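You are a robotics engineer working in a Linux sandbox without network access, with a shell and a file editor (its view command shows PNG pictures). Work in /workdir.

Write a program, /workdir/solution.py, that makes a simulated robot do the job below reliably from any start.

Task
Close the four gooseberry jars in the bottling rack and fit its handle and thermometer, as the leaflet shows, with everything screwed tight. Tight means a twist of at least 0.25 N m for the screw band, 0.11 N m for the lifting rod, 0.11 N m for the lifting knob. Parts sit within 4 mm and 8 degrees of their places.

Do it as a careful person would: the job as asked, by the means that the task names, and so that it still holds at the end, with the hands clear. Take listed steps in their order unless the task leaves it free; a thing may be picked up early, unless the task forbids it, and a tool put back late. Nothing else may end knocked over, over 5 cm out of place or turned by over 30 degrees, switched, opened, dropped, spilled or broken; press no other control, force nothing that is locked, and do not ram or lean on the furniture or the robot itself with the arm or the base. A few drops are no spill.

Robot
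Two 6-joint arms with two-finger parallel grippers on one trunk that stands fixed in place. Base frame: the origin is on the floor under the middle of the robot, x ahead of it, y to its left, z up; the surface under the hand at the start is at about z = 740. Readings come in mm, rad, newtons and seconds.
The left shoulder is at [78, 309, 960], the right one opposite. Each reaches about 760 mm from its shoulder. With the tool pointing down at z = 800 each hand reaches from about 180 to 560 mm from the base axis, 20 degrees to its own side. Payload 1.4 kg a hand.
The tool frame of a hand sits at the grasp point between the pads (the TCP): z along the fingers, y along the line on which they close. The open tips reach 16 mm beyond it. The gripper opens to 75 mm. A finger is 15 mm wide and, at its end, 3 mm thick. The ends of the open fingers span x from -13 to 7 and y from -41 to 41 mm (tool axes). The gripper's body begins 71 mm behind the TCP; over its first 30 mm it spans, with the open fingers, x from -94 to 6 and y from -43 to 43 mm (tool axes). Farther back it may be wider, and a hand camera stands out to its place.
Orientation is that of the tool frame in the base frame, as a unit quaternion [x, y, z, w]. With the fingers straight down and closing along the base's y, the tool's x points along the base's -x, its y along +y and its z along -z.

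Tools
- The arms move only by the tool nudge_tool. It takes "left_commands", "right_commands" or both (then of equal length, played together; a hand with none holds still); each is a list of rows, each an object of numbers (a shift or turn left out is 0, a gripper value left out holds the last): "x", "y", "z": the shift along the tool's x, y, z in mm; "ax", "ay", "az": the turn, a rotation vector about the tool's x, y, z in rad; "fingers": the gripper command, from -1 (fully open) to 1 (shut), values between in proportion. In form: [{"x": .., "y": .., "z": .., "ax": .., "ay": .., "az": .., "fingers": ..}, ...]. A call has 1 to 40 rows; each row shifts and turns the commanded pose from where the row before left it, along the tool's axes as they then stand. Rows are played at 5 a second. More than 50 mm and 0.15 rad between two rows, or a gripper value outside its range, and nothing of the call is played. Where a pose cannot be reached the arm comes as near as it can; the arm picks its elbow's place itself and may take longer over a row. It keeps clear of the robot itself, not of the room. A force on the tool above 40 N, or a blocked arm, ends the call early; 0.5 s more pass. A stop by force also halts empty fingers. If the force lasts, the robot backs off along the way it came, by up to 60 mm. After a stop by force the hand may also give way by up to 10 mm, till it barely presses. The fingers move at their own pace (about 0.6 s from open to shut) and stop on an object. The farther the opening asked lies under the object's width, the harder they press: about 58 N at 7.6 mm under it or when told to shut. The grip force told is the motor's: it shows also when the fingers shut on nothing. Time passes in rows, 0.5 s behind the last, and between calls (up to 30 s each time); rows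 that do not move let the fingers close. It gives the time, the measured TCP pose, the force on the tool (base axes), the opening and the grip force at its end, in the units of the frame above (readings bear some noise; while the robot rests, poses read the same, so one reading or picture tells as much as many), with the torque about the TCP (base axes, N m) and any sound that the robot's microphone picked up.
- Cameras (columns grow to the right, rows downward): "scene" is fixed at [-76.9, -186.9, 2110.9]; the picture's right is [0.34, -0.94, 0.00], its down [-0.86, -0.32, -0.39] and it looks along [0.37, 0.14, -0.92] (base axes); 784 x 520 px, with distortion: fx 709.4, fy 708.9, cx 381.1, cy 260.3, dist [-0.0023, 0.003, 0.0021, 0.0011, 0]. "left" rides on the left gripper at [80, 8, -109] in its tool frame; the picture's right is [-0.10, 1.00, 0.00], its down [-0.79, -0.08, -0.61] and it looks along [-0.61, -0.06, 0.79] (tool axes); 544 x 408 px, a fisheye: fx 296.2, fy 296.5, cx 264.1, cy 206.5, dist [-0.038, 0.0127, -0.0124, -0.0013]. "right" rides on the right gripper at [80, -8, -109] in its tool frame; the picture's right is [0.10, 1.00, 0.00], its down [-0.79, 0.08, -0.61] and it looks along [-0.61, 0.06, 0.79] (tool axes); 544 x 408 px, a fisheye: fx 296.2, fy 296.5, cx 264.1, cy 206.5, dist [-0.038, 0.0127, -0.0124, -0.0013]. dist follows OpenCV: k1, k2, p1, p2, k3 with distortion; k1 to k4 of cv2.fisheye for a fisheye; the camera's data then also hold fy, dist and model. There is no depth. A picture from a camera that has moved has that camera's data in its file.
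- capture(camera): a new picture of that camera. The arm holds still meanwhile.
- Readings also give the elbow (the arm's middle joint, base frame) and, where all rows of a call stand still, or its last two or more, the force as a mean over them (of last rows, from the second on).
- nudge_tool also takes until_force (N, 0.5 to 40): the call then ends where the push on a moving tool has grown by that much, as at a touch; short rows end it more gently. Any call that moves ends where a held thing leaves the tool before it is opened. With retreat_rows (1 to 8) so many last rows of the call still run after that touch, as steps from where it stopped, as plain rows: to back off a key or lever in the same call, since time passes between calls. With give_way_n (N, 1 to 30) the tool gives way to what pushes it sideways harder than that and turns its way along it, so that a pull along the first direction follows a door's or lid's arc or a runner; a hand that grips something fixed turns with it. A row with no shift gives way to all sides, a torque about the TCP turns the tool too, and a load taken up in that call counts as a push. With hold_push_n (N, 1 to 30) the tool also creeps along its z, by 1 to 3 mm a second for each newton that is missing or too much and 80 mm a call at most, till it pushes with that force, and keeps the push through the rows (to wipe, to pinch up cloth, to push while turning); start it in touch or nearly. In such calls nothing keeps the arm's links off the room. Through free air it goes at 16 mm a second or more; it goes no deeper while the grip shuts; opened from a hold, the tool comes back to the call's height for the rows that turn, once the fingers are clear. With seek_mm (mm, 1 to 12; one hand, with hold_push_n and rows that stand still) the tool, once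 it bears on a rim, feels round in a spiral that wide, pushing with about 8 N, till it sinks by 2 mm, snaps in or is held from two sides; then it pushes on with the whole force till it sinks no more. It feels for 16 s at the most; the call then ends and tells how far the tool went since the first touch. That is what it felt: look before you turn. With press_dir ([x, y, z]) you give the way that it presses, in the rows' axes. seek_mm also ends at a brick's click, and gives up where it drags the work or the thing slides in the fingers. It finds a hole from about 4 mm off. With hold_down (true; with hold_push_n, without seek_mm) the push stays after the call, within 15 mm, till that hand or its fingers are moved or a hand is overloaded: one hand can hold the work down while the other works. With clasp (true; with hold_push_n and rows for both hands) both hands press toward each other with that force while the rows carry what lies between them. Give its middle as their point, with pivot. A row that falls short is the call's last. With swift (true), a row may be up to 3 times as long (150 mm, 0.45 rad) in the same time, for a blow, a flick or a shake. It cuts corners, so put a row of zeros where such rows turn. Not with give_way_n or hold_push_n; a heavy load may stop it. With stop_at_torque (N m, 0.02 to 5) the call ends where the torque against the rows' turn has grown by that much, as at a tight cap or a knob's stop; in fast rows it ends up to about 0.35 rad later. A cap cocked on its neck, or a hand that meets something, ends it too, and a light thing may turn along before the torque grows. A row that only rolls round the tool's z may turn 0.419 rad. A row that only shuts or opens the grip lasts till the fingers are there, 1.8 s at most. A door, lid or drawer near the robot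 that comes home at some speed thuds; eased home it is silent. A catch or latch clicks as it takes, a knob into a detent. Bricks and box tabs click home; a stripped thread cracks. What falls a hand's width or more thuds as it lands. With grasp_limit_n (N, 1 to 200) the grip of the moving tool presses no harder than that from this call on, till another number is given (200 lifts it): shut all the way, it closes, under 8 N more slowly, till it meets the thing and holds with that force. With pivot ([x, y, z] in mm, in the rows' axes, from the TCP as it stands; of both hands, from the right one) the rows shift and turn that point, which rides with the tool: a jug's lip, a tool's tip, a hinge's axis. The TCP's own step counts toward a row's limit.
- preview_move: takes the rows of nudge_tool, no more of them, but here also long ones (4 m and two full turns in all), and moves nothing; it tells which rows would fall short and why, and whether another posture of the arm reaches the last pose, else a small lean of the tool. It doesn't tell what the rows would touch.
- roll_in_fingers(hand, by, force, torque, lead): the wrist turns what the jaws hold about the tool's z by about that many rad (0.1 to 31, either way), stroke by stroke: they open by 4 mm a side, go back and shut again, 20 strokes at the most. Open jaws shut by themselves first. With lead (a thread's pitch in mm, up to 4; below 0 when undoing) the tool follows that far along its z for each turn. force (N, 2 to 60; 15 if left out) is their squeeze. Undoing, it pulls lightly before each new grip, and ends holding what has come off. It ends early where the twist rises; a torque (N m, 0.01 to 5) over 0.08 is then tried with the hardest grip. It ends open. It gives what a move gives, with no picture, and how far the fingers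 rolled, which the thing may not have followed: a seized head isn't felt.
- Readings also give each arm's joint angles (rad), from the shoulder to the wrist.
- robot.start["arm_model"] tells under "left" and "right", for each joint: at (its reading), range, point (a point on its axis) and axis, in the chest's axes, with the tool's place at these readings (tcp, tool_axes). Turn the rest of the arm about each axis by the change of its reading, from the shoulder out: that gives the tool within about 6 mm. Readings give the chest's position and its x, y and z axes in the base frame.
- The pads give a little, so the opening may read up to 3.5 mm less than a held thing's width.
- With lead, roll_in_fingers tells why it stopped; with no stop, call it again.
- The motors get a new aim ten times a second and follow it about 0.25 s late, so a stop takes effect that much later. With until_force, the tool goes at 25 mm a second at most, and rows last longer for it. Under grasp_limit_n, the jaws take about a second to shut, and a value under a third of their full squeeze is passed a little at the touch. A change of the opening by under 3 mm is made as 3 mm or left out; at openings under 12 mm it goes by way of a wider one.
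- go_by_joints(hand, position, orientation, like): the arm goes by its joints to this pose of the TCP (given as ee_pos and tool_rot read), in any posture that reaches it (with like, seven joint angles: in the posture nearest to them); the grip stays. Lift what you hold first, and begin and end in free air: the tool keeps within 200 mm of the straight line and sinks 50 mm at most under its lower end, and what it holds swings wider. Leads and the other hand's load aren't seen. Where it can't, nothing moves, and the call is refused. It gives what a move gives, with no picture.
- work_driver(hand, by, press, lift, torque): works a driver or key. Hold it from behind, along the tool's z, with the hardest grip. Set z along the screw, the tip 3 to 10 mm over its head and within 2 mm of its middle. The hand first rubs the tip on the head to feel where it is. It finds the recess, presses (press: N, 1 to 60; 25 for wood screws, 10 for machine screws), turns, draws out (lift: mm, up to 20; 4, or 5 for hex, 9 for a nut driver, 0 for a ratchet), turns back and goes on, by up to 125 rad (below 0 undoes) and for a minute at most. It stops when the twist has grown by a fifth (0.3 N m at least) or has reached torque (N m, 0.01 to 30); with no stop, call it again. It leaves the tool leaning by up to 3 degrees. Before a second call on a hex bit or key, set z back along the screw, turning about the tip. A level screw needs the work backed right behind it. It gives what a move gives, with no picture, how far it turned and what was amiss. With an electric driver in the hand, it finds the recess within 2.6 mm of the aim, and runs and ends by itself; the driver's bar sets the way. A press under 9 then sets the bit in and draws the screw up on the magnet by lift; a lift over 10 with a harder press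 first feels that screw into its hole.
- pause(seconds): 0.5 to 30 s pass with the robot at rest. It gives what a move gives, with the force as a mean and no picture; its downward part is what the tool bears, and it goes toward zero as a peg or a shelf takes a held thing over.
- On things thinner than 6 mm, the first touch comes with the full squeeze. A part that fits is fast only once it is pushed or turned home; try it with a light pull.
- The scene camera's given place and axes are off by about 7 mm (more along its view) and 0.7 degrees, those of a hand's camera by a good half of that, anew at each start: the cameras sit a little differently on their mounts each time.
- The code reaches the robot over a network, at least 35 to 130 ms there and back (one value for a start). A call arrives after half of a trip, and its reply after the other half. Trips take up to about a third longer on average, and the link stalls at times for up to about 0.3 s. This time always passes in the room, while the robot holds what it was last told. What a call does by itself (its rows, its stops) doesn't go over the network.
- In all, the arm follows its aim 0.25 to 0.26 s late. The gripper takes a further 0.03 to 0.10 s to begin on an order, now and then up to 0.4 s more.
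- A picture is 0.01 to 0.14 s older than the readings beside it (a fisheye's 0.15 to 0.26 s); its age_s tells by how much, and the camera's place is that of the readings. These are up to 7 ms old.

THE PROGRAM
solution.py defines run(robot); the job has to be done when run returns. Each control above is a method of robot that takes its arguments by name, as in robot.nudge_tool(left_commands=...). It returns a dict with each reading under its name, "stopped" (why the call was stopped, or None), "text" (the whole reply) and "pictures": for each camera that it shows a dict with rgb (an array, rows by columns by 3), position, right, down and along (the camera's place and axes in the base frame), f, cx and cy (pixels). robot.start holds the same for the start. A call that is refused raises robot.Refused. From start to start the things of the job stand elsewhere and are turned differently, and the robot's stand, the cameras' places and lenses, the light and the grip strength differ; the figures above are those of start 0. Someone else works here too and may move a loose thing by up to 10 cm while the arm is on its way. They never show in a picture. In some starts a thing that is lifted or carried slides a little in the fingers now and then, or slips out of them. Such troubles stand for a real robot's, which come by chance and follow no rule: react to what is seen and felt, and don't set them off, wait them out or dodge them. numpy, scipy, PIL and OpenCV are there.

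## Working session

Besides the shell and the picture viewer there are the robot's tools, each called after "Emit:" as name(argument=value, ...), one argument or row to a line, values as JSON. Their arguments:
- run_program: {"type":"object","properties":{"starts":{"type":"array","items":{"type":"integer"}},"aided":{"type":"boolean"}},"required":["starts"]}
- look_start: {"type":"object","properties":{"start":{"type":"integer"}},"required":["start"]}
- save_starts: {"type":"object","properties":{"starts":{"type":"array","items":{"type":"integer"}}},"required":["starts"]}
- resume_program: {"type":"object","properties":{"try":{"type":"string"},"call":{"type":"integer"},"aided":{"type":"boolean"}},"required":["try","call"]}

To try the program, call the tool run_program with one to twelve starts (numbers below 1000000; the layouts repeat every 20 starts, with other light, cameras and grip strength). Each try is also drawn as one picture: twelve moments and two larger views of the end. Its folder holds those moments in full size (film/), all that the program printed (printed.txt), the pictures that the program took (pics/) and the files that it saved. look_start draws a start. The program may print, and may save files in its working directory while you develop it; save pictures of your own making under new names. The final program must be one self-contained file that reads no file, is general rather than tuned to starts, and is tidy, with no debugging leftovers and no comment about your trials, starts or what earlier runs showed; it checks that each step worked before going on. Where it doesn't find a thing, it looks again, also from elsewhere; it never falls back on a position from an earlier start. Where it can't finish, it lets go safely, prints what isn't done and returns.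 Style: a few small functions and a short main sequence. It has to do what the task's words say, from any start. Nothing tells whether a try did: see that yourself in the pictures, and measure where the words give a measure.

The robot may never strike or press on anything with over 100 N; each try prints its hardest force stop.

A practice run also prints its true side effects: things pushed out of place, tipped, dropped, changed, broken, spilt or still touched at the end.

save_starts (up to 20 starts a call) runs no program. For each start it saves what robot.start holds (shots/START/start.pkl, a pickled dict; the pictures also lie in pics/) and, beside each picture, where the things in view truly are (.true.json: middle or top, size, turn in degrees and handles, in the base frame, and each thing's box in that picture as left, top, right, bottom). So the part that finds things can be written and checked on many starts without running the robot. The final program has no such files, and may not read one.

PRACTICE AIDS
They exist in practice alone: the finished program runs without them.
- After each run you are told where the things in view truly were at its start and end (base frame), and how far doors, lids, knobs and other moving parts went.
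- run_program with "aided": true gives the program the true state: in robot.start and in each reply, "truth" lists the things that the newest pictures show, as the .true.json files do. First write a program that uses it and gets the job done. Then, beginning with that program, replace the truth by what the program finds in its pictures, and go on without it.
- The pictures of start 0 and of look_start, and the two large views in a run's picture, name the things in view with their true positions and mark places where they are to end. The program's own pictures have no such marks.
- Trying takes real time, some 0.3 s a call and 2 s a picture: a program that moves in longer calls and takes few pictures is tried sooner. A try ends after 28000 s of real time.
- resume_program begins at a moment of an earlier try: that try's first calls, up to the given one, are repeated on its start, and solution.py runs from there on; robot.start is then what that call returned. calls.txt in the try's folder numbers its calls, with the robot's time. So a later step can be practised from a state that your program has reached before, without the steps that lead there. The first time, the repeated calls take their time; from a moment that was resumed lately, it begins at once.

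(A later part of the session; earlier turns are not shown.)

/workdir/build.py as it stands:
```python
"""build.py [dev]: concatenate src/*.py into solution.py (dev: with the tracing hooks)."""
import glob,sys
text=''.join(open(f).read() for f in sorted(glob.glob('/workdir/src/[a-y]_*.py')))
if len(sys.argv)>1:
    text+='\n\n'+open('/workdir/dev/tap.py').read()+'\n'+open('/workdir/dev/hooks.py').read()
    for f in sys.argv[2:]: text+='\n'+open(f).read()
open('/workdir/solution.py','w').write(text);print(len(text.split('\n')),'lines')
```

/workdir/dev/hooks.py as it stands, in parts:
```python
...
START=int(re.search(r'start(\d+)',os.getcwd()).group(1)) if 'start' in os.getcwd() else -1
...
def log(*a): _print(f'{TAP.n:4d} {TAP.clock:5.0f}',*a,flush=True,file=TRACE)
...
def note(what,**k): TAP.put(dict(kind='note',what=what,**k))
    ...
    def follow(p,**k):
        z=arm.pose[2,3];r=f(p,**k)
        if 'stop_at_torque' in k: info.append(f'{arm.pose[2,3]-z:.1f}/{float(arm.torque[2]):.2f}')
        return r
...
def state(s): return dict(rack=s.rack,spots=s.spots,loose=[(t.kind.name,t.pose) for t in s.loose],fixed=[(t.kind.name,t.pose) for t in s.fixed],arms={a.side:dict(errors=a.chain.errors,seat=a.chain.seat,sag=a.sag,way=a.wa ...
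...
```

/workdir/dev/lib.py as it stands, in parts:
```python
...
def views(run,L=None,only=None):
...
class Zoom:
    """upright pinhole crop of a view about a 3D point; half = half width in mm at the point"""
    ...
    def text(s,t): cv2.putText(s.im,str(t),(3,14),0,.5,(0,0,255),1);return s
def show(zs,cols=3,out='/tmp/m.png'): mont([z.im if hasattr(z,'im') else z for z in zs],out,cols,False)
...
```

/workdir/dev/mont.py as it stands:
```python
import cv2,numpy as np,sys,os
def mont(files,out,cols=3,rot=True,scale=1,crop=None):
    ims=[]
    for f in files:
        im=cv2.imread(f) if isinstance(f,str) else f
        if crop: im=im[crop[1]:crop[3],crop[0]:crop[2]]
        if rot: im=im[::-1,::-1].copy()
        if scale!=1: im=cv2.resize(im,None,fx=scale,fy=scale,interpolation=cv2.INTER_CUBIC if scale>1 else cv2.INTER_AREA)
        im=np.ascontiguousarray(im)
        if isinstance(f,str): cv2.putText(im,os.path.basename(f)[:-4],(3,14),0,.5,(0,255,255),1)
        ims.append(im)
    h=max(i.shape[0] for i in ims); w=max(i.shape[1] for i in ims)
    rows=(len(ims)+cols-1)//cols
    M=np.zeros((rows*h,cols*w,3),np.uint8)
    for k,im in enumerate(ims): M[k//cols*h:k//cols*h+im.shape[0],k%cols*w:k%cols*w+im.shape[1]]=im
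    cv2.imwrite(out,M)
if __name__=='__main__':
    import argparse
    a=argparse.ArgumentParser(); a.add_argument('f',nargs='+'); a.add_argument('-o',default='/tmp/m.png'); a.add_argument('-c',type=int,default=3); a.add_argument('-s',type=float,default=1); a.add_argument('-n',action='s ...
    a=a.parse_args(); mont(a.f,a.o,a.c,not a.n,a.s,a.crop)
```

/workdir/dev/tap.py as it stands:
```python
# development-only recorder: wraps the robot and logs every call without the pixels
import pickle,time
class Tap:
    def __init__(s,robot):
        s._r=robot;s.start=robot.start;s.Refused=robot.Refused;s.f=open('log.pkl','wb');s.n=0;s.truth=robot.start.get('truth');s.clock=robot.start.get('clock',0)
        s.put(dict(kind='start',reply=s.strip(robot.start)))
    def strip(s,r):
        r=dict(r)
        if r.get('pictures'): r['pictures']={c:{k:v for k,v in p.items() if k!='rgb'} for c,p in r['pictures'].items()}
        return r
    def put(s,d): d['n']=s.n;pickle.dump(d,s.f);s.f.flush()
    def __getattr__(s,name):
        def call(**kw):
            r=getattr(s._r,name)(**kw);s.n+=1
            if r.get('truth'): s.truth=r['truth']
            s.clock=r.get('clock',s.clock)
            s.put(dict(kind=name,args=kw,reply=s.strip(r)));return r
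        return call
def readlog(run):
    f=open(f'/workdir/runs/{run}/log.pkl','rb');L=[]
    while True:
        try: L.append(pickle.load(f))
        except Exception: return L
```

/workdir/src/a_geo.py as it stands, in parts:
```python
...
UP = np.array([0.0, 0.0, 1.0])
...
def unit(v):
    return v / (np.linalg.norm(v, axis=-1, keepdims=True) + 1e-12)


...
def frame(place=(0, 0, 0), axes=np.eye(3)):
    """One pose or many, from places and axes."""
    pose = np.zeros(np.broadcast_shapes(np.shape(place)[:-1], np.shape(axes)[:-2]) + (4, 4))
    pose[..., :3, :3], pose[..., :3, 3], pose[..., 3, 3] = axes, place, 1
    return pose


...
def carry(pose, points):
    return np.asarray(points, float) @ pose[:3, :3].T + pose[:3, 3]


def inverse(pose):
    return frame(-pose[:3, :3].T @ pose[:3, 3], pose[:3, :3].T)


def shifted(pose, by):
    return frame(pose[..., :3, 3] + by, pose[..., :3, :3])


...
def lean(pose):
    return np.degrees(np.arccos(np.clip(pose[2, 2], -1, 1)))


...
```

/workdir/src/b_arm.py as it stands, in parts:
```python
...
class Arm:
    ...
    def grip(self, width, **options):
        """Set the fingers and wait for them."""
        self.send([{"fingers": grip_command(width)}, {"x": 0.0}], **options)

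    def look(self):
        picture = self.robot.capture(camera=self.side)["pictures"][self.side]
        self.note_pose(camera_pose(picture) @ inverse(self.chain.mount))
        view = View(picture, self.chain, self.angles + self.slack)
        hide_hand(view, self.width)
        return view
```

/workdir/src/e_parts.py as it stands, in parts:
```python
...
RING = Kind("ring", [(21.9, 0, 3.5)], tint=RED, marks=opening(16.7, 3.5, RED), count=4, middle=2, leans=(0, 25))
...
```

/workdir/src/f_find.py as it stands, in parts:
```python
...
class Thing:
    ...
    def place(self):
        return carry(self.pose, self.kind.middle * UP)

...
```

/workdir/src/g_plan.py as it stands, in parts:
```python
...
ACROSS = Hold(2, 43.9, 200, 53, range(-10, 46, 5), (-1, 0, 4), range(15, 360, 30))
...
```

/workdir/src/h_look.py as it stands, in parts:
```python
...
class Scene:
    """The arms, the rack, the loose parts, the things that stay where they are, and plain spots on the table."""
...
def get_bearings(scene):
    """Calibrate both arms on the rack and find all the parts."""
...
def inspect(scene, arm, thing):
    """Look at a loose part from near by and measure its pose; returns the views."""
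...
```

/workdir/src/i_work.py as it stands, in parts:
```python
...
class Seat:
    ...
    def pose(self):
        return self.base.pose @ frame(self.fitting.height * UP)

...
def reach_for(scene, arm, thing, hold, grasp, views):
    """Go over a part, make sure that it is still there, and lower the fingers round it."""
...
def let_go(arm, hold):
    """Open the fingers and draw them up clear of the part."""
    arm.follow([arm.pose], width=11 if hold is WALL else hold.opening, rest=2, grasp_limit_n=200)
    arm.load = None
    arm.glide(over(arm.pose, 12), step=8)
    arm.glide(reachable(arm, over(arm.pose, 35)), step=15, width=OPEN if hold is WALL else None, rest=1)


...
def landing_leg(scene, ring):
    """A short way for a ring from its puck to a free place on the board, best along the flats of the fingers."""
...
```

Emit:
run_program(
  starts=[24,29,38],
  aided=true,
)

```text
start 24: the program ran to its end; ended at 274 s after 168 calls; force stops 0; side effects: none; picture: runs/050_start24/film.png
truly, at the start (base frame, mm): bottling rack middle [410.0, 50.0, 765.0], turned -90.0 degrees; gooseberry jar middle [439.0, -321.0, 776.0], turned -50.0 degrees; rubber ring middle [285.0, 235.0, 764.0], turned -90.0 degrees; glass lid middle [255.0, 94.0, 751.0], turned 39.0 degrees; gooseberry jar middle [616.0, -123.0, 776.0], turned -180.0 degrees; rubber ring middle [360.0, 235.0, 764.0], turned -90.0 degrees; glass lid middle [360.0, 310.0, 761.0], turned -90.0 degrees; gooseberry jar middle [316.0, -339.0, 776.0], turned -113.0 degrees; rubber ring middle [435.0, 235.0, 764.0], turned -90.0 degrees; glass lid middle [435.0, 310.0, 761.0], turned -90.0 degrees; gooseberry jar middle [552.0, 40.0, 776.0], turned -106.0 degrees; rubber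 ring middle [510.0, 235.0, 764.0], turned -90.0 degrees; glass lid middle [546.0, 456.0, 751.0], turned 119.0 degrees; bottling thermometer middle [510.0, 385.0, 821.0], turned -90.0 degrees; screw band middle [263.0, -27.0, 750.0], turned -57.0 degrees; screw band middle [355.0, -251.0, 760.0], turned -83.0 degrees
truly, at the end (base frame, mm): bottling rack middle [410.0, 50.0, 765.0], turned -90.0 degrees; gooseberry jar middle [439.0, -321.0, 776.0], turned -50.0 degrees; rubber ring middle [278.0, 240.0, 765.0], turned -97.0 degrees; glass lid middle [255.0, 94.0, 751.0], turned 39.0 degrees; gooseberry jar middle [616.0, -123.0, 776.0], turned -180.0 degrees; rubber ring middle [360.0, 232.0, 766.0], turned -97.0 degrees; glass lid middle [359.0, 310.0, 761.0], turned -90.0 degrees; gooseberry jar middle [316.0, -339.0, 776.0], turned -113.0 degrees; rubber ring middle [433.0, 235.0, 764.0], turned -90.0 degrees; glass lid middle [434.0, 310.0, 761.0], turned -90.0 degrees; gooseberry jar middle [552.0, 40.0, 776.0], turned -106.0 degrees; rubber ring middle [508.0, 234.0, 764.0], turned -93.0 degrees; glass lid middle [546.0, 456.0, 751.0], turned 119.0 degrees; bottling thermometer middle [509.0, 384.0, 821.0], turned -90.0 degrees; screw band middle [263.0, -27.0, 750.0], turned -57.0 degrees; screw band middle [355.0, -251.0, 760.0], turned -83.0 degrees

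start 29: the program ran to its end; ended at 265 s after 167 calls; force stops 0; side effects: none; picture: runs/050_start29/film.png
truly, at the start (base frame, mm): bottling rack middle [440.0, 59.0, 765.0], turned -103.0 degrees; gooseberry jar middle [494.0, -106.0, 786.0], turned 134.0 degrees; rubber ring middle [335.0, 235.0, 764.0], turned -90.0 degrees; glass lid middle [313.0, 443.0, 755.0], turned -100.0 degrees; gooseberry jar middle [605.0, -59.0, 776.0], turned -102.0 degrees; rubber ring middle [410.0, 235.0, 764.0], turned -90.0 degrees; glass lid middle [410.0, 310.0, 761.0], turned -90.0 degrees; gooseberry jar middle [624.0, -149.0, 782.0], turned -136.0 degrees; rubber ring middle [485.0, 235.0, 764.0], turned -90.0 degrees; glass lid middle [485.0, 310.0, 761.0], turned -90.0 degrees; gooseberry jar middle [499.0, -314.0, 780.0], turned 121.0 degrees; rubber ring middle [560.0, 235.0, 764.0], turned -90.0 degrees; glass lid middle [544.0, 481.0, 751.0], turned 104.0 degrees; bottling thermometer middle [560.0, 385.0, 821.0], turned -90.0 degrees; screw band middle [315.0, -247.0, 760.0], turned 148.0 degrees; screw band middle [410.0, -233.0, 760.0], turned -90.0 degrees
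truly, at the end (base frame, mm): bottling rack middle [440.0, 59.0, 765.0], turned -103.0 degrees; gooseberry jar middle [494.0, -106.0, 786.0], turned 134.0 degrees; rubber ring middle [340.0, 145.0, 742.0], turned -52.0 degrees; glass lid middle [312.0, 446.0, 755.0], turned -107.0 degrees; gooseberry jar middle [605.0, -59.0, 776.0], turned -102.0 degrees; rubber ring middle [403.0, 237.0, 764.0], turned -91.0 degrees; glass lid middle [405.0, 311.0, 761.0], turned -91.0 degrees; gooseberry jar middle [624.0, -149.0, 782.0], turned -136.0 degrees; rubber ring middle [478.0, 234.0, 764.0], turned -94.0 degrees; glass lid middle [480.0, 309.0, 761.0], turned -91.0 degrees; gooseberry jar middle [499.0, -314.0, 780.0], turned 121.0 degrees; rubber ring middle [553.0, 232.0, 764.0], turned -93.0 degrees; screw band middle [315.0, -247.0, 760.0], turned 148.0 degrees; screw band middle [410.0, -233.0, 760.0], turned -90.0 degrees; screw band middle [490.0, -233.0, 760.0], turned -90.0 degrees; screw band middle [570.0, -233.0, 760.0], turned -90.0 degrees

start 38: the program ran to its end; ended at 289 s after 165 calls; force stops 0; side effects: none; picture: runs/050_start38/film.png
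truly, at the start (base frame, mm): bottling rack middle [467.0, -28.0, 765.0], turned -88.0 degrees; gooseberry jar middle [308.0, -170.0, 781.0], turned 126.0 degrees; rubber ring middle [335.0, 135.0, 764.0], turned -90.0 degrees; glass lid middle [329.0, 376.0, 751.0], turned 54.0 degrees; gooseberry jar middle [449.0, -213.0, 786.0], turned 1.0 degrees; rubber ring middle [410.0, 135.0, 764.0], turned -90.0 degrees; glass lid middle [410.0, 210.0, 761.0], turned -90.0 degrees; gooseberry jar middle [621.0, -414.0, 776.0], turned 101.0 degrees; rubber ring middle [485.0, 135.0, 764.0], turned -90.0 degrees; glass lid middle [485.0, 210.0, 761.0], turned -90.0 degrees; gooseberry jar middle [627.0, -257.0, 782.0], turned 138.0 degrees; rubber ring middle [560.0, 135.0, 764.0], turned -90.0 degrees; glass lid middle [604.0, 34.0, 751.0], turned -110.0 degrees; bottling thermometer middle [560.0, 285.0, 821.0], turned -90.0 degrees; screw band middle [299.0, -315.0, 760.0], turned -4.0 degrees; screw band middle [410.0, -342.0, 760.0], turned -89.0 degrees
truly, at the end (base frame, mm): bottling rack middle [467.0, -28.0, 765.0], turned -88.0 degrees; gooseberry jar middle [308.0, -170.0, 781.0], turned 126.0 degrees; rubber ring middle [329.0, 138.0, 764.0], turned -78.0 degrees; glass lid middle [329.0, 376.0, 751.0], turned 54.0 degrees; gooseberry jar middle [449.0, -213.0, 786.0], turned 1.0 degrees; rubber ring middle [404.0, 137.0, 764.0], turned -91.0 degrees; glass lid middle [407.0, 211.0, 761.0], turned -91.0 degrees; gooseberry jar middle [621.0, -414.0, 776.0], turned 101.0 degrees; rubber ring middle [476.0, 142.0, 763.0], turned -102.0 degrees; glass lid middle [481.0, 210.0, 761.0], turned -91.0 degrees; gooseberry jar middle [627.0, -257.0, 782.0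], turned 138.0 degrees; rubber ring middle [550.0, 134.0, 766.0], turned -90.0 degrees; glass lid middle [604.0, 34.0, 751.0], turned -110.0 degrees; bottling thermometer middle [558.0, 283.0, 821.0], turned -91.0 degrees; screw band middle [299.0, -315.0, 760.0], turned -4.0 degrees; screw band middle [410.0, -342.0, 760.0], turned -89.0 degrees
```

```bash
cd /workdir; for s in 24 29 38; do grep -E "EXP|lifted|  t |^.* T " runs/050_start$s/trace.txt | cut -c11-150; done
cat > /tmp/a.py <<'E'
from lib import *
zs=[]
for s in (24,29,38):
    V=views(f'050_start{s}',only=lambda d:d['tag']=='exp')
    for v in V[0::4]: zs.append(Zoom(v,carry(v.tool,[0,0,15]),45,330).text(f'{s} {v.n} w{v.width}'))
show(zs,4)
E
dev/py /tmp/a.py
```

```text
 EXP 42 None 200 pitch 10 w 42.8 g 4.8 d [-3.2  0.4  4.1]
  lifted [-1.9  0.5 21. ] 42.2 1.2
   t 0.00 [-1.  0. 18.] 2 [44.0, 44.0, 4.0] 42.2 1.2
   t 1.10 [-1.  0. 18.] 2 [44.0, 44.0, 4.0] 42.2 1.4
   t 2.20 [-1.  0. 17.] 2 [44.0, 44.0, 4.0] 42.3 1.7
   t 3.30 [-1.  0. 14.] 2 [44.0, 44.0, 4.0] 42.2 1.2
 EXP 42 39 200 pitch 5 w 42.8 g 4.3 d [-1.5  0.7  3.5]
  lifted [ 1.6  0.2 20.2] 39.0 0.0
   t 0.00 [ 2. -2.  2.] 12 [44.0, 44.0, 4.0] 39.0 0.0
   t 1.10 [ 2. -2.  2.] 12 [44.0, 44.0, 4.0] 39.0 0.0
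   t 2.20 [ 2. -3.  2.] 15 [44.0, 44.0, 4.0] 39.0 0.0
   t 3.30 [ 2. -3.  2.] 15 [44.0, 44.0, 4.0] 39.0 0.1
 EXP 42 36 200 pitch 0 w 42.8 g 4.7 d [-1.8  0.1  3.7]
  lifted [ 0.3  0.1 21.7] 35.7 0.1
   t 0.00 [0. 0. 3.] 3 [44.0, 44.0, 4.0] 35.7 0.1
   t 1.20 [0. 0. 2.] 6 [44.0, 44.0, 4.0] 35.7 0.1
   t 2.30 [-1. -1.  0.] 0 [44.0, 44.0, 4.0] 35.7 0.0
   t 3.40 [-1. -1.  0.] 0 [44.0, 44.0, 4.0] 35.7 0.0
 EXP 42 32 200 pitch 5 w 42.7 g 5.6 d [-1.1  0.2  4. ]
  lifted [-2.7  4.  20.1] 29.8 0.0
   t 0.00 [-7.  3.  3.] 13 [44.0, 44.0, 4.0] 29.8 0.0
   t 1.30 [-7.  4.  3.] 9 [44.0, 44.0, 4.0] 32.8 0.1
   t 2.40 [-6.  4.  3.] 9 [44.0, 44.0, 4.0] 32.8 0.0
   t 3.70 [-6.  4.  3.] 9 [44.0, 44.0, 4.0] 32.8 0.0
 EXP 40 None 200 pitch 25 w 42.5 g 20.8 d [1.  0.1 3.1]
  lifted [-1.8  0.  17. ] 38.7 0.3
   t 0.00 [-1.  1.  9.] 5 [44.0, 44.0, 4.0] 38.7 0.3
   t 1.10 [-1.  1.  9.] 5 [44.0, 44.0, 4.0] 40.8 12.7
   t 2.20 [-1.  1.  4.] 5 [44.0, 44.0, 4.0] 41.9 14.9
   t 3.40 [-1.  1.  4.] 5 [44.0, 44.0, 4.0] 41.9 14.7
 EXP 38 None 200 pitch 5 w 42.2 g 30.4 d [-0.8 -0.7  3.6]
  lifted [ 0.7 -0.4  5.4] 37.7 7.2
   t 0.00 [-1. -1.  5.] 1 [44.0, 44.0, 4.0] 37.7 7.2
   t 1.20 [-1. -1.  5.] 1 [44.0, 44.0, 4.0] 37.6 6.5
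   t 2.30 [-1. -1.  5.] 1 [44.0, 44.0, 4.0] 37.6 6.4
   t 3.40 [-1. -1.  5.] 1 [44.0, 44.0, 4.0] 37.7 7.0
 EXP 42 28 200 pitch 5 w 42.8 g 5.7 d [-0.5  0.2  3.8]
  lifted [-2.3  1.3 11.2] 37.3 43.4
   t 0.00 [71.  2.  6.] 2 [44.0, 44.0, 4.0] 37.3 43.4
   t 1.20 [71.  2.  6.] 2 [44.0, 44.0, 4.0] 37.3 42.4
   t 2.30 [71.  2.  6.] 2 [44.0, 44.0, 4.0] 37.3 42.8
   t 3.40 [71.  2.  6.] 2 [44.0, 44.0, 4.0] 37.3 42.3
 EXP 42 22 200 pitch 5 w 42.8 g 4.5 d [-0.2  0.1  2.9]
  lifted [-0.7 -0.7  4.8] 37.6 52.5
   t 0.00 [-2. -2.  5.] 1 [44.0, 44.0, 4.0] 37.6 52.5
   t 1.20 [-2. -2.  5.] 0 [44.0, 44.0, 4.0] 37.4 51.7
   t 2.30 [-2. -2.  5.] 0 [44.0, 44.0, 4.0] 37.4 52.2
   t 3.40 [-2. -2.  5.] 0 [44.0, 44.0, 4.0] 37.4 52.0
 EXP 42 38 200 pitch 0 w 42.8 g 4.5 d [-1.  -0.2  2.8]
  lifted [-2.   1.9 19.7] 38.2 0.0
   t 0.00 [-2.  0.  2.] 8 [44.0, 44.0, 4.0] 38.2 0.0
   t 1.30 [-1.  0.  2.] 6 [44.0, 44.0, 4.0] 38.2 0.0
   t 2.60 [-1.  0.  0.] 0 [44.0, 44.0, 4.0] 38.2 0.1
   t 3.80 [-1.  0.  0.] 0 [44.0, 44.0, 4.0] 38.2 0.1
 EXP 42 34 200 pitch 5 w 42.8 g 4.8 d [-1.5  0.1  3.4]
  lifted [-0.5 -0.2  6.9] 37.4 30.5
   t 0.00 [-2. -1.  5.] 0 [44.0, 44.0, 4.0] 37.4 30.5
   t 1.40 [-2. -1.  5.] 0 [44.0, 44.0, 4.0] 37.4 29.7
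   t 2.60 [-2. -1.  5.] 2 [44.0, 44.0, 4.0] 37.4 29.5
   t 3.90 [-2.  0.  5.] 6 [44.0, 44.0, 4.0] 38.8 36.7
 EXP 42 30 200 pitch 0 w 42.1 g 55.2 d [-0.6  1.1  3.7]
  lifted [-2.1  1.   9.3] 37.3 48.6
   t 0.00 [0. 4. 8.] 2 [44.0, 44.0, 4.0] 37.3 48.6
   t 1.40 [0. 4. 8.] 2 [44.0, 44.0, 4.0] 37.3 48.7
   t 2.60 [-3.  2. 14.] 17 [44.0, 44.0, 4.0] 37.3 49.0
   t 3.80 [-3.  2. 14.] 17 [44.0, 44.0, 4.0] 37.3 48.7
 EXP 42 0 1 pitch 10 w 42.7 g 5.3 d [-1.8 -0.6  4. ]
  lifted [-2.8  2.  12.2] 42.0 2.1
   t 0.00 [-5.  1.  7.] 1 [44.0, 44.0, 4.0] 42.0 2.1
   t 1.30 [-5.  1.  7.] 1 [44.0, 44.0, 4.0] 41.9 0.9
   t 2.60 [-5.  1.  4.] 1 [44.0, 44.0, 4.0] 42.4 3.2
   t 3.80 [-5.  1.  4.] 6 [44.0, 44.0, 4.0] 42.6 5.1
```

View /tmp/m.png

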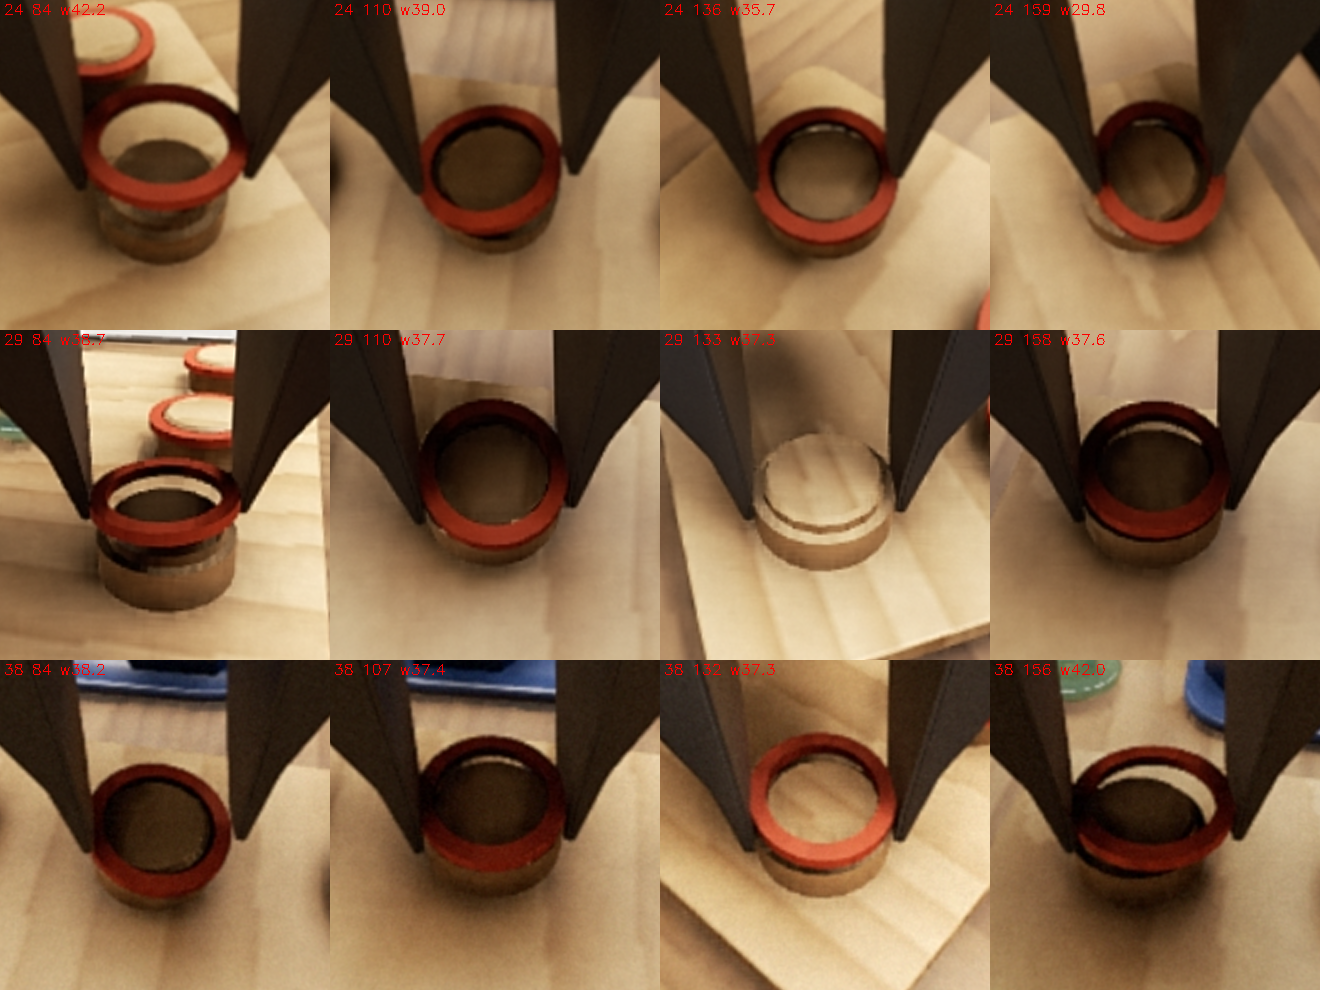

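```bash
cd /workdir
cat > /tmp/ringexp.py <<'E'
def ringtruth(arm,home):
    t=min([t for t in TAP.truth if 'ring' in t['name']] or [dict(centre=[0,0,0],tilt=0,size=0)],key=lambda t:np.hypot(*(np.array(t['centre'][:2])-home[:2])))
    return np.array(t['centre']),t['tilt'],t.get('size')
def run(robot):
    global TAP
    TAP=Tap(robot);s=Scene(TAP);get_bearings(s);note('state',part='x',**state(s))
    rings=sorted([t for t in s.loose if t.kind is RING],key=lambda t:abs(t.place[0]-430))
    P=[(0.4,1),(0.7,1),(1.0,1),(0.7,0),(0.2,1),(0.4,0)];k=STARTS.index(START)
    for i,ring in enumerate(rings):
      delta,incall=P[(i+4*k)%6]
      for attempt in range(2):
       try:
        leg=landing_leg(s,ring);arm=leg.arm
        V=inspect(s,arm,ring);leg=landing_leg(s,ring);arm=leg.arm;ring.pose=frame(ring.pose[:3,3]);way=unit(leg.end[:3,3]-ring.pose[:3,3])
        reach_for(s,arm,ring,ACROSS,leg.grasp,V);arm.look();c0=ringtruth(arm,ring.place)[0]
        arm.grip(0,grasp_limit_n=9);w0=float(arm.width);g0=arm.squeeze;arm.grip(w0+5,grasp_limit_n=200)
        start=arm.pose;d=(inverse(arm.pose)@[*ring.place,1])[:3]
        poses=shifted(start,np.array([a*way+h*UP for a,h in ((0,25),(10,27),(52,24),(52,5))]))
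        if incall:
            orig=arm.rows_to;arm.rows_to=lambda goals:[{'x':0.0},{'x':0.0}]+orig(goals)
            ok=arm.follow(poses,width=w0-delta);del arm.rows_to
        else: arm.grip(w0-delta);ok=arm.follow(poses)
        e=arm.pose[:3,3]-start[:3,3]
        if not ok: arm.follow(poses[-1:])
        w,g=arm.width,arm.squeeze;arm.look();c1=ringtruth(arm,leg.end[:3,3])[0];sink=(arm.pose[2,3]-start[2,3])-(c1-c0)[2]
        let_go(arm,ACROSS);arm.look();c,tilt,_=ringtruth(arm,ring.place+30*way)
        log(f'EXP {delta} {incall} {arm.side[0]} p{180-lean(leg.grasp):.0f} d{d} w {w0} g {g0} -> {w} {g} ok {ok} {e} sink {sink:.0f} along {(c-c0)@way:.0f} side {np.cross(way,c-c0)[2]:.0f} z {(c-c0)[2]:.0f} tilt {tilt}')
        if np.linalg.norm(c-c0)>4: ring.pose=frame(c);break
       except Trouble as e: log('EXP T',e)
STARTS=[0,15,2,6,14,9,4,18]
E
python build.py dev /tmp/ringexp.py
```

```text
1971 lines
```

Emit:
run_program(
  starts=[0,15,2,6,14,9,4,18],
  aided=true,
)

```text
start 0: the program ran to its end; ended at 358 s after 202 calls; force stops 0; side effects: none; picture: runs/051_start0/film.png
truly, at the start (base frame, mm): bottling rack middle [437.0, -76.0, 765.0], turned -94.0 degrees; gooseberry jar middle [324.0, -470.0, 776.0], turned 68.0 degrees; rubber ring middle [285.0, 85.0, 764.0], turned -90.0 degrees; glass lid middle [255.0, 27.0, 752.0], turned 80.0 degrees; gooseberry jar middle [611.0, -277.0, 776.0], turned 149.0 degrees; rubber ring middle [360.0, 85.0, 764.0], turned -90.0 degrees; glass lid middle [360.0, 160.0, 761.0], turned -90.0 degrees; gooseberry jar middle [527.0, -476.0, 776.0], turned 65.0 degrees; rubber ring middle [435.0, 85.0, 764.0], turned -90.0 degrees; glass lid middle [435.0, 160.0, 761.0], turned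 -90.0 degrees; gooseberry jar middle [249.0, -190.0, 776.0], turned -98.0 degrees; rubber ring middle [510.0, 85.0, 764.0], turned -90.0 degrees; glass lid middle [380.0, 293.0, 752.0], turned -110.0 degrees; bottling thermometer middle [510.0, 235.0, 821.0], turned -90.0 degrees; screw band middle [257.0, -346.0, 760.0], turned -45.0 degrees; screw band middle [360.0, -383.0, 760.0], turned -90.0 degrees
truly, at the end (base frame, mm): bottling rack middle [437.0, -77.0, 765.0], turned -94.0 degrees; gooseberry jar middle [324.0, -470.0, 776.0], turned 68.0 degrees; rubber ring middle [289.0, 89.0, 762.0], turned -89.0 degrees; glass lid middle [245.0, 12.0, 752.0], turned 101.0 degrees; gooseberry jar middle [611.0, -277.0, 776.0], turned 149.0 degrees; rubber ring middle [360.0, 111.0, 759.0], turned -91.0 degrees; glass lid middle [354.0, 146.0, 761.0], turned -94.0 degrees; gooseberry jar middle [527.0, -476.0, 776.0], turned 65.0 degrees; rubber ring middle [423.0, 57.0, 764.0], turned -89.0 degrees; glass lid middle [425.0, 134.0, 761.0], turned -90.0 degrees; gooseberry jar middle [249.0, -190.0, 776.0], turned -98.0 degrees; rubber ring middle [484.0, 106.0, 752.0], turned -90.0 degrees; glass lid middle [382.0, 270.0, 752.0], turned -116.0 degrees; bottling thermometer middle [507.0, 203.0, 821.0], turned -94.0 degrees; screw band middle [257.0, -346.0, 760.0], turned -45.0 degrees; screw band middle [360.0, -383.0, 760.0], turned -90.0 degrees

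start 15: the program ran to its end; ended at 316 s after 186 calls; force stops 0; side effects: none; picture: runs/051_start15/film.png
truly, at the start (base frame, mm): bottling rack middle [519.0, 62.0, 765.0], turned -101.0 degrees; gooseberry jar middle [451.0, -124.0, 786.0], turned -41.0 degrees; rubber ring middle [384.0, 254.0, 764.0], turned -87.0 degrees; glass lid middle [394.0, 378.0, 761.0], turned -4.0 degrees; gooseberry jar middle [558.0, -155.0, 786.0], turned 107.0 degrees; rubber ring middle [459.0, 258.0, 764.0], turned -87.0 degrees; glass lid middle [455.0, 333.0, 761.0], turned -87.0 degrees; gooseberry jar middle [646.0, -73.0, 783.0], turned 177.0 degrees; rubber ring middle [534.0, 262.0, 764.0], turned -87.0 degrees; glass lid middle [530.0, 337.0, 761.0], turned -87.0 degrees; gooseberry jar middle [549.0, -314.0, 776.0], turned 133.0 degrees; rubber ring middle [609.0, 265.0, 764.0], turned -87.0 degrees; glass lid middle [662.0, 363.0, 752.0], turned -76.0 degrees; bottling thermometer middle [602.0, 415.0, 821.0], turned -87.0 degrees; screw band middle [360.0, -308.0, 756.0], turned 165.0 degrees; screw band middle [463.0, -239.0, 760.0], turned -86.0 degrees
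truly, at the end (base frame, mm): bottling rack middle [519.0, 62.0, 765.0], turned -101.0 degrees; gooseberry jar middle [451.0, -124.0, 786.0], turned -41.0 degrees; rubber ring middle [381.0, 249.0, 766.0], turned -87.0 degrees; glass lid middle [391.0, 371.0, 761.0], turned -4.0 degrees; gooseberry jar middle [558.0, -155.0, 786.0], turned 107.0 degrees; rubber ring middle [494.0, 213.0, 752.0], turned -90.0 degrees; glass lid middle [453.0, 327.0, 761.0], turned -87.0 degrees; gooseberry jar middle [646.0, -73.0, 783.0], turned 177.0 degrees; rubber ring middle [493.0, 295.0, 752.0], turned -86.0 degrees; glass lid middle [529.0, 333.0, 761.0], turned -86.0 degrees; gooseberry jar middle [549.0, -314.0, 776.0], turned 133.0 degrees; rubber ring middle [577.0, 288.0, 752.0], turned -90.0 degrees; glass lid middle [659.0, 360.0, 752.0], turned -72.0 degrees; bottling thermometer middle [598.0, 410.0, 821.0], turned -87.0 degrees; screw band middle [360.0, -308.0, 756.0], turned 165.0 degrees; screw band middle [463.0, -239.0, 760.0], turned -86.0 degrees

start 2: the program ran to its end; ended at 292 s after 153 calls; force stops 0; side effects: none; picture: runs/051_start2/film.png
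truly, at the start (base frame, mm): bottling rack middle [492.0, -180.0, 765.0], turned -99.0 degrees; gooseberry jar middle [388.0, -350.0, 786.0], turned -111.0 degrees; rubber ring middle [385.0, -15.0, 764.0], turned -90.0 degrees; glass lid middle [512.0, 145.0, 761.0], turned 94.0 degrees; gooseberry jar middle [370.0, -576.0, 776.0], turned -171.0 degrees; rubber ring middle [460.0, -15.0, 764.0], turned -90.0 degrees; glass lid middle [460.0, 60.0, 761.0], turned -90.0 degrees; gooseberry jar middle [594.0, -266.0, 766.0], turned -89.0 degrees; rubber ring middle [535.0, -15.0, 764.0], turned -90.0 degrees; glass lid middle [535.0, 60.0, 761.0], turned -90.0 degrees; gooseberry jar middle [569.0, -549.0, 776.0], turned 118.0 degrees; rubber ring middle [610.0, -15.0, 764.0], turned -90.0 degrees; glass lid middle [532.0, 222.0, 751.0], turned 162.0 degrees; bottling thermometer middle [610.0, 135.0, 821.0], turned -90.0 degrees; screw band middle [385.0, -480.0, 760.0], turned -87.0 degrees; screw band middle [465.0, -476.0, 760.0], turned -87.0 degrees
truly, at the end (base frame, mm): bottling rack middle [492.0, -180.0, 765.0], turned -99.0 degrees; gooseberry jar middle [388.0, -350.0, 786.0], turned -111.0 degrees; rubber ring middle [419.0, 23.0, 752.0], turned -91.0 degrees; glass lid middle [508.0, 147.0, 761.0], turned 94.0 degrees; gooseberry jar middle [370.0, -576.0, 776.0], turned -171.0 degrees; rubber ring middle [494.0, 24.0, 752.0], turned -93.0 degrees; glass lid middle [456.0, 62.0, 761.0], turned -90.0 degrees; gooseberry jar middle [594.0, -266.0, 766.0], turned -89.0 degrees; rubber ring middle [541.0, -62.0, 750.0], turned -85.0 degrees; glass lid middle [531.0, 62.0, 761.0], turned -90.0 degrees; gooseberry jar middle [569.0, -549.0, 776.0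], turned 118.0 degrees; rubber ring middle [598.0, -9.0, 764.0], turned -119.0 degrees; glass lid middle [532.0, 222.0, 751.0], turned 162.0 degrees; bottling thermometer middle [606.0, 136.0, 821.0], turned -90.0 degrees; screw band middle [385.0, -480.0, 760.0], turned -87.0 degrees; screw band middle [465.0, -476.0, 760.0], turned -87.0 degrees

start 6: the program ran to its end; ended at 281 s after 154 calls; force stops 0; side effects: none; picture: runs/051_start6/film.png
truly, at the start (base frame, mm): bottling rack middle [476.0, 139.0, 765.0], turned -97.0 degrees; gooseberry jar middle [304.0, 224.0, 776.0], turned -103.0 degrees; rubber ring middle [335.0, 335.0, 764.0], turned -90.0 degrees; glass lid middle [350.0, 477.0, 761.0], turned 23.0 degrees; gooseberry jar middle [380.0, -225.0, 776.0], turned -105.0 degrees; rubber ring middle [410.0, 335.0, 764.0], turned -90.0 degrees; glass lid middle [410.0, 410.0, 761.0], turned -90.0 degrees; gooseberry jar middle [514.0, -20.0, 786.0], turned -34.0 degrees; rubber ring middle [485.0, 335.0, 764.0], turned -90.0 degrees; glass lid middle [485.0, 410.0, 761.0], turned -90.0 degrees; gooseberry jar middle [580.0, -223.0, 776.0], turned -125.0 degrees; rubber ring middle [560.0, 335.0, 764.0], turned -90.0 degrees; glass lid middle [489.0, 525.0, 761.0], turned 140.0 degrees; bottling thermometer middle [560.0, 485.0, 821.0], turned -90.0 degrees; screw band middle [330.0, -133.0, 760.0], turned -90.0 degrees; screw band middle [410.0, -133.0, 760.0], turned -90.0 degrees
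truly, at the end (base frame, mm): bottling rack middle [476.0, 139.0, 765.0], turned -97.0 degrees; gooseberry jar middle [304.0, 224.0, 776.0], turned -103.0 degrees; rubber ring middle [370.0, 373.0, 752.0], turned -90.0 degrees; glass lid middle [350.0, 477.0, 761.0], turned 23.0 degrees; gooseberry jar middle [380.0, -225.0, 776.0], turned -105.0 degrees; rubber ring middle [447.0, 368.0, 752.0], turned -100.0 degrees; glass lid middle [410.0, 410.0, 761.0], turned -90.0 degrees; gooseberry jar middle [514.0, -20.0, 786.0], turned -34.0 degrees; rubber ring middle [500.0, 285.0, 750.0], turned -87.0 degrees; glass lid middle [485.0, 410.0, 761.0], turned -90.0 degrees; gooseberry jar middle [580.0, -223.0, 776.0], turned -125.0 degrees; rubber ring middle [524.0, 372.0, 752.0], turned -90.0 degrees; glass lid middle [489.0, 525.0, 761.0], turned 140.0 degrees; bottling thermometer middle [560.0, 485.0, 821.0], turned -90.0 degrees; screw band middle [330.0, -133.0, 760.0], turned -90.0 degrees; screw band middle [410.0, -133.0, 760.0], turned -90.0 degrees

start 14: the program ran to its end; ended at 269 s after 128 calls; force stops 0; side effects: none; picture: runs/051_start14/film.png
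truly, at the start (base frame, mm): bottling rack middle [536.0, -171.0, 765.0], turned -87.0 degrees; gooseberry jar middle [419.0, -378.0, 786.0], turned -46.0 degrees; rubber ring middle [385.0, -15.0, 764.0], turned -90.0 degrees; glass lid middle [390.0, 192.0, 755.0], turned 163.0 degrees; gooseberry jar middle [370.0, -186.0, 776.0], turned -176.0 degrees; rubber ring middle [460.0, -15.0, 764.0], turned -90.0 degrees; glass lid middle [460.0, 60.0, 761.0], turned -90.0 degrees; gooseberry jar middle [552.0, -407.0, 786.0], turned 178.0 degrees; rubber ring middle [535.0, -15.0, 764.0], turned -90.0 degrees; glass lid middle [535.0, 60.0, 761.0], turned -90.0 degrees; gooseberry jar middle [636.0, -351.0, 786.0], turned -45.0 degrees; rubber ring middle [610.0, -15.0, 764.0], turned -90.0 degrees; glass lid middle [513.0, 213.0, 751.0], turned 94.0 degrees; bottling thermometer middle [610.0, 135.0, 821.0], turned -90.0 degrees; screw band middle [376.0, -544.0, 757.0], turned -152.0 degrees; screw band middle [460.0, -483.0, 760.0], turned -90.0 degrees
truly, at the end (base frame, mm): bottling rack middle [536.0, -171.0, 765.0], turned -87.0 degrees; gooseberry jar middle [419.0, -378.0, 786.0], turned -46.0 degrees; rubber ring middle [424.0, 17.0, 763.0], turned -90.0 degrees; glass lid middle [399.0, 225.0, 755.0], turned -175.0 degrees; gooseberry jar middle [370.0, -186.0, 776.0], turned -176.0 degrees; rubber ring middle [491.0, 26.0, 764.0], turned -93.0 degrees; glass lid middle [484.0, 100.0, 761.0], turned -85.0 degrees; gooseberry jar middle [552.0, -407.0, 786.0], turned 178.0 degrees; rubber ring middle [565.0, 32.0, 764.0], turned -85.0 degrees; glass lid middle [558.0, 106.0, 761.0], turned -85.0 degrees; gooseberry jar middle [636.0, -351.0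, 786.0], turned -45.0 degrees; rubber ring middle [639.0, 38.0, 764.0], turned -85.0 degrees; glass lid middle [514.0, 244.0, 751.0], turned 114.0 degrees; bottling thermometer middle [628.0, 191.0, 822.0], turned -91.0 degrees; screw band middle [376.0, -544.0, 757.0], turned -152.0 degrees; screw band middle [460.0, -483.0, 760.0], turned -90.0 degrees

start 9: the program ran to its end; ended at 301 s after 172 calls; force stops 0; side effects: none; picture: runs/051_start9/film.png
truly, at the start (base frame, mm): bottling rack middle [440.0, 59.0, 765.0], turned -103.0 degrees; gooseberry jar middle [494.0, -106.0, 786.0], turned 134.0 degrees; rubber ring middle [335.0, 235.0, 764.0], turned -90.0 degrees; glass lid middle [313.0, 443.0, 755.0], turned -100.0 degrees; gooseberry jar middle [605.0, -59.0, 776.0], turned -102.0 degrees; rubber ring middle [410.0, 235.0, 764.0], turned -90.0 degrees; glass lid middle [410.0, 310.0, 761.0], turned -90.0 degrees; gooseberry jar middle [624.0, -149.0, 782.0], turned -136.0 degrees; rubber ring middle [485.0, 235.0, 764.0], turned -90.0 degrees; glass lid middle [485.0, 310.0, 761.0], turned -90.0 degrees; gooseberry jar middle [499.0, -314.0, 780.0], turned 121.0 degrees; rubber ring middle [560.0, 235.0, 764.0], turned -90.0 degrees; glass lid middle [544.0, 481.0, 751.0], turned 104.0 degrees; bottling thermometer middle [560.0, 385.0, 821.0], turned -90.0 degrees; screw band middle [315.0, -247.0, 760.0], turned 148.0 degrees; screw band middle [410.0, -233.0, 760.0], turned -90.0 degrees
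truly, at the end (base frame, mm): bottling rack middle [440.0, 59.0, 765.0], turned -103.0 degrees; gooseberry jar middle [494.0, -106.0, 786.0], turned 134.0 degrees; rubber ring middle [367.0, 273.0, 752.0], turned -90.0 degrees; glass lid middle [312.0, 443.0, 755.0], turned -103.0 degrees; gooseberry jar middle [605.0, -59.0, 776.0], turned -102.0 degrees; rubber ring middle [422.0, 248.0, 762.0], turned -88.0 degrees; glass lid middle [409.0, 310.0, 761.0], turned -90.0 degrees; gooseberry jar middle [624.0, -149.0, 782.0], turned -136.0 degrees; rubber ring middle [496.0, 185.0, 750.0], turned -88.0 degrees; glass lid middle [483.0, 309.0, 761.0], turned -91.0 degrees; gooseberry jar middle [499.0, -314.0, 780.0], turned 121.0 degrees; rubber ring middle [551.0, 239.0, 763.0], turned -102.0 degrees; glass lid middle [544.0, 481.0, 751.0], turned 104.0 degrees; bottling thermometer middle [559.0, 383.0, 821.0], turned -91.0 degrees; screw band middle [315.0, -247.0, 760.0], turned 148.0 degrees; screw band middle [410.0, -233.0, 760.0], turned -90.0 degrees

start 4: the program ran to its end; ended at 332 s after 182 calls; force stops 0; side effects: none; picture: runs/051_start4/film.png
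truly, at the start (base frame, mm): bottling rack middle [410.0, 50.0, 765.0], turned -90.0 degrees; gooseberry jar middle [439.0, -321.0, 776.0], turned -50.0 degrees; rubber ring middle [285.0, 235.0, 764.0], turned -90.0 degrees; glass lid middle [255.0, 94.0, 751.0], turned 39.0 degrees; gooseberry jar middle [616.0, -123.0, 776.0], turned -180.0 degrees; rubber ring middle [360.0, 235.0, 764.0], turned -90.0 degrees; glass lid middle [360.0, 310.0, 761.0], turned -90.0 degrees; gooseberry jar middle [316.0, -339.0, 776.0], turned -113.0 degrees; rubber ring middle [435.0, 235.0, 764.0], turned -90.0 degrees; glass lid middle [435.0, 310.0, 761.0], turned -90.0 degrees; gooseberry jar middle [552.0, 40.0, 776.0], turned -106.0 degrees; rubber ring middle [510.0, 235.0, 764.0], turned -90.0 degrees; glass lid middle [546.0, 456.0, 751.0], turned 119.0 degrees; bottling thermometer middle [510.0, 385.0, 821.0], turned -90.0 degrees; screw band middle [263.0, -27.0, 750.0], turned -57.0 degrees; screw band middle [355.0, -251.0, 760.0], turned -83.0 degrees
truly, at the end (base frame, mm): bottling rack middle [410.0, 50.0, 765.0], turned -90.0 degrees; gooseberry jar middle [439.0, -321.0, 776.0], turned -50.0 degrees; rubber ring middle [274.0, 266.0, 764.0], turned -68.0 degrees; glass lid middle [255.0, 94.0, 751.0], turned 39.0 degrees; gooseberry jar middle [616.0, -123.0, 776.0], turned -180.0 degrees; rubber ring middle [345.0, 250.0, 763.0], turned -99.0 degrees; glass lid middle [345.0, 332.0, 761.0], turned -93.0 degrees; gooseberry jar middle [316.0, -339.0, 776.0], turned -113.0 degrees; rubber ring middle [419.0, 253.0, 766.0], turned -94.0 degrees; glass lid middle [420.0, 328.0, 761.0], turned -93.0 degrees; gooseberry jar middle [552.0, 40.0, 776.0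], turned -106.0 degrees; rubber ring middle [478.0, 301.0, 752.0], turned -90.0 degrees; glass lid middle [546.0, 460.0, 751.0], turned 111.0 degrees; bottling thermometer middle [498.0, 399.0, 821.0], turned -93.0 degrees; screw band middle [263.0, -27.0, 750.0], turned -57.0 degrees; screw band middle [355.0, -251.0, 760.0], turned -83.0 degrees

start 18: the program ran to its end; ended at 289 s after 155 calls; force stops 0; side effects: none; picture: runs/051_start18/film.png
truly, at the start (base frame, mm): bottling rack middle [467.0, -28.0, 765.0], turned -88.0 degrees; gooseberry jar middle [308.0, -170.0, 781.0], turned 126.0 degrees; rubber ring middle [335.0, 135.0, 764.0], turned -90.0 degrees; glass lid middle [329.0, 376.0, 751.0], turned 54.0 degrees; gooseberry jar middle [449.0, -213.0, 786.0], turned 1.0 degrees; rubber ring middle [410.0, 135.0, 764.0], turned -90.0 degrees; glass lid middle [410.0, 210.0, 761.0], turned -90.0 degrees; gooseberry jar middle [621.0, -414.0, 776.0], turned 101.0 degrees; rubber ring middle [485.0, 135.0, 764.0], turned -90.0 degrees; glass lid middle [485.0, 210.0, 761.0], turned -90.0 degrees; gooseberry jar middle [627.0, -257.0, 782.0], turned 138.0 degrees; rubber ring middle [560.0, 135.0, 764.0], turned -90.0 degrees; glass lid middle [604.0, 34.0, 751.0], turned -110.0 degrees; bottling thermometer middle [560.0, 285.0, 821.0], turned -90.0 degrees; screw band middle [299.0, -315.0, 760.0], turned -4.0 degrees; screw band middle [410.0, -342.0, 760.0], turned -89.0 degrees
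truly, at the end (base frame, mm): bottling rack middle [467.0, -28.0, 765.0], turned -88.0 degrees; gooseberry jar middle [308.0, -170.0, 781.0], turned 126.0 degrees; rubber ring middle [375.0, 97.0, 752.0], turned -90.0 degrees; glass lid middle [329.0, 376.0, 751.0], turned 54.0 degrees; gooseberry jar middle [449.0, -213.0, 786.0], turned 1.0 degrees; rubber ring middle [409.0, 160.0, 762.0], turned -122.0 degrees; glass lid middle [409.0, 209.0, 761.0], turned -90.0 degrees; gooseberry jar middle [621.0, -414.0, 776.0], turned 101.0 degrees; rubber ring middle [499.0, 86.0, 751.0], turned -91.0 degrees; glass lid middle [484.0, 209.0, 761.0], turned -90.0 degrees; gooseberry jar middle [627.0, -257.0, 782.0], turned 138.0 degrees; rubber ring middle [532.0, 159.0, 758.0], turned -92.0 degrees; glass lid middle [604.0, 34.0, 751.0], turned -110.0 degrees; bottling thermometer middle [559.0, 283.0, 821.0], turned -86.0 degrees; screw band middle [299.0, -315.0, 760.0], turned -4.0 degrees; screw band middle [410.0, -342.0, 760.0], turned -89.0 degrees
```

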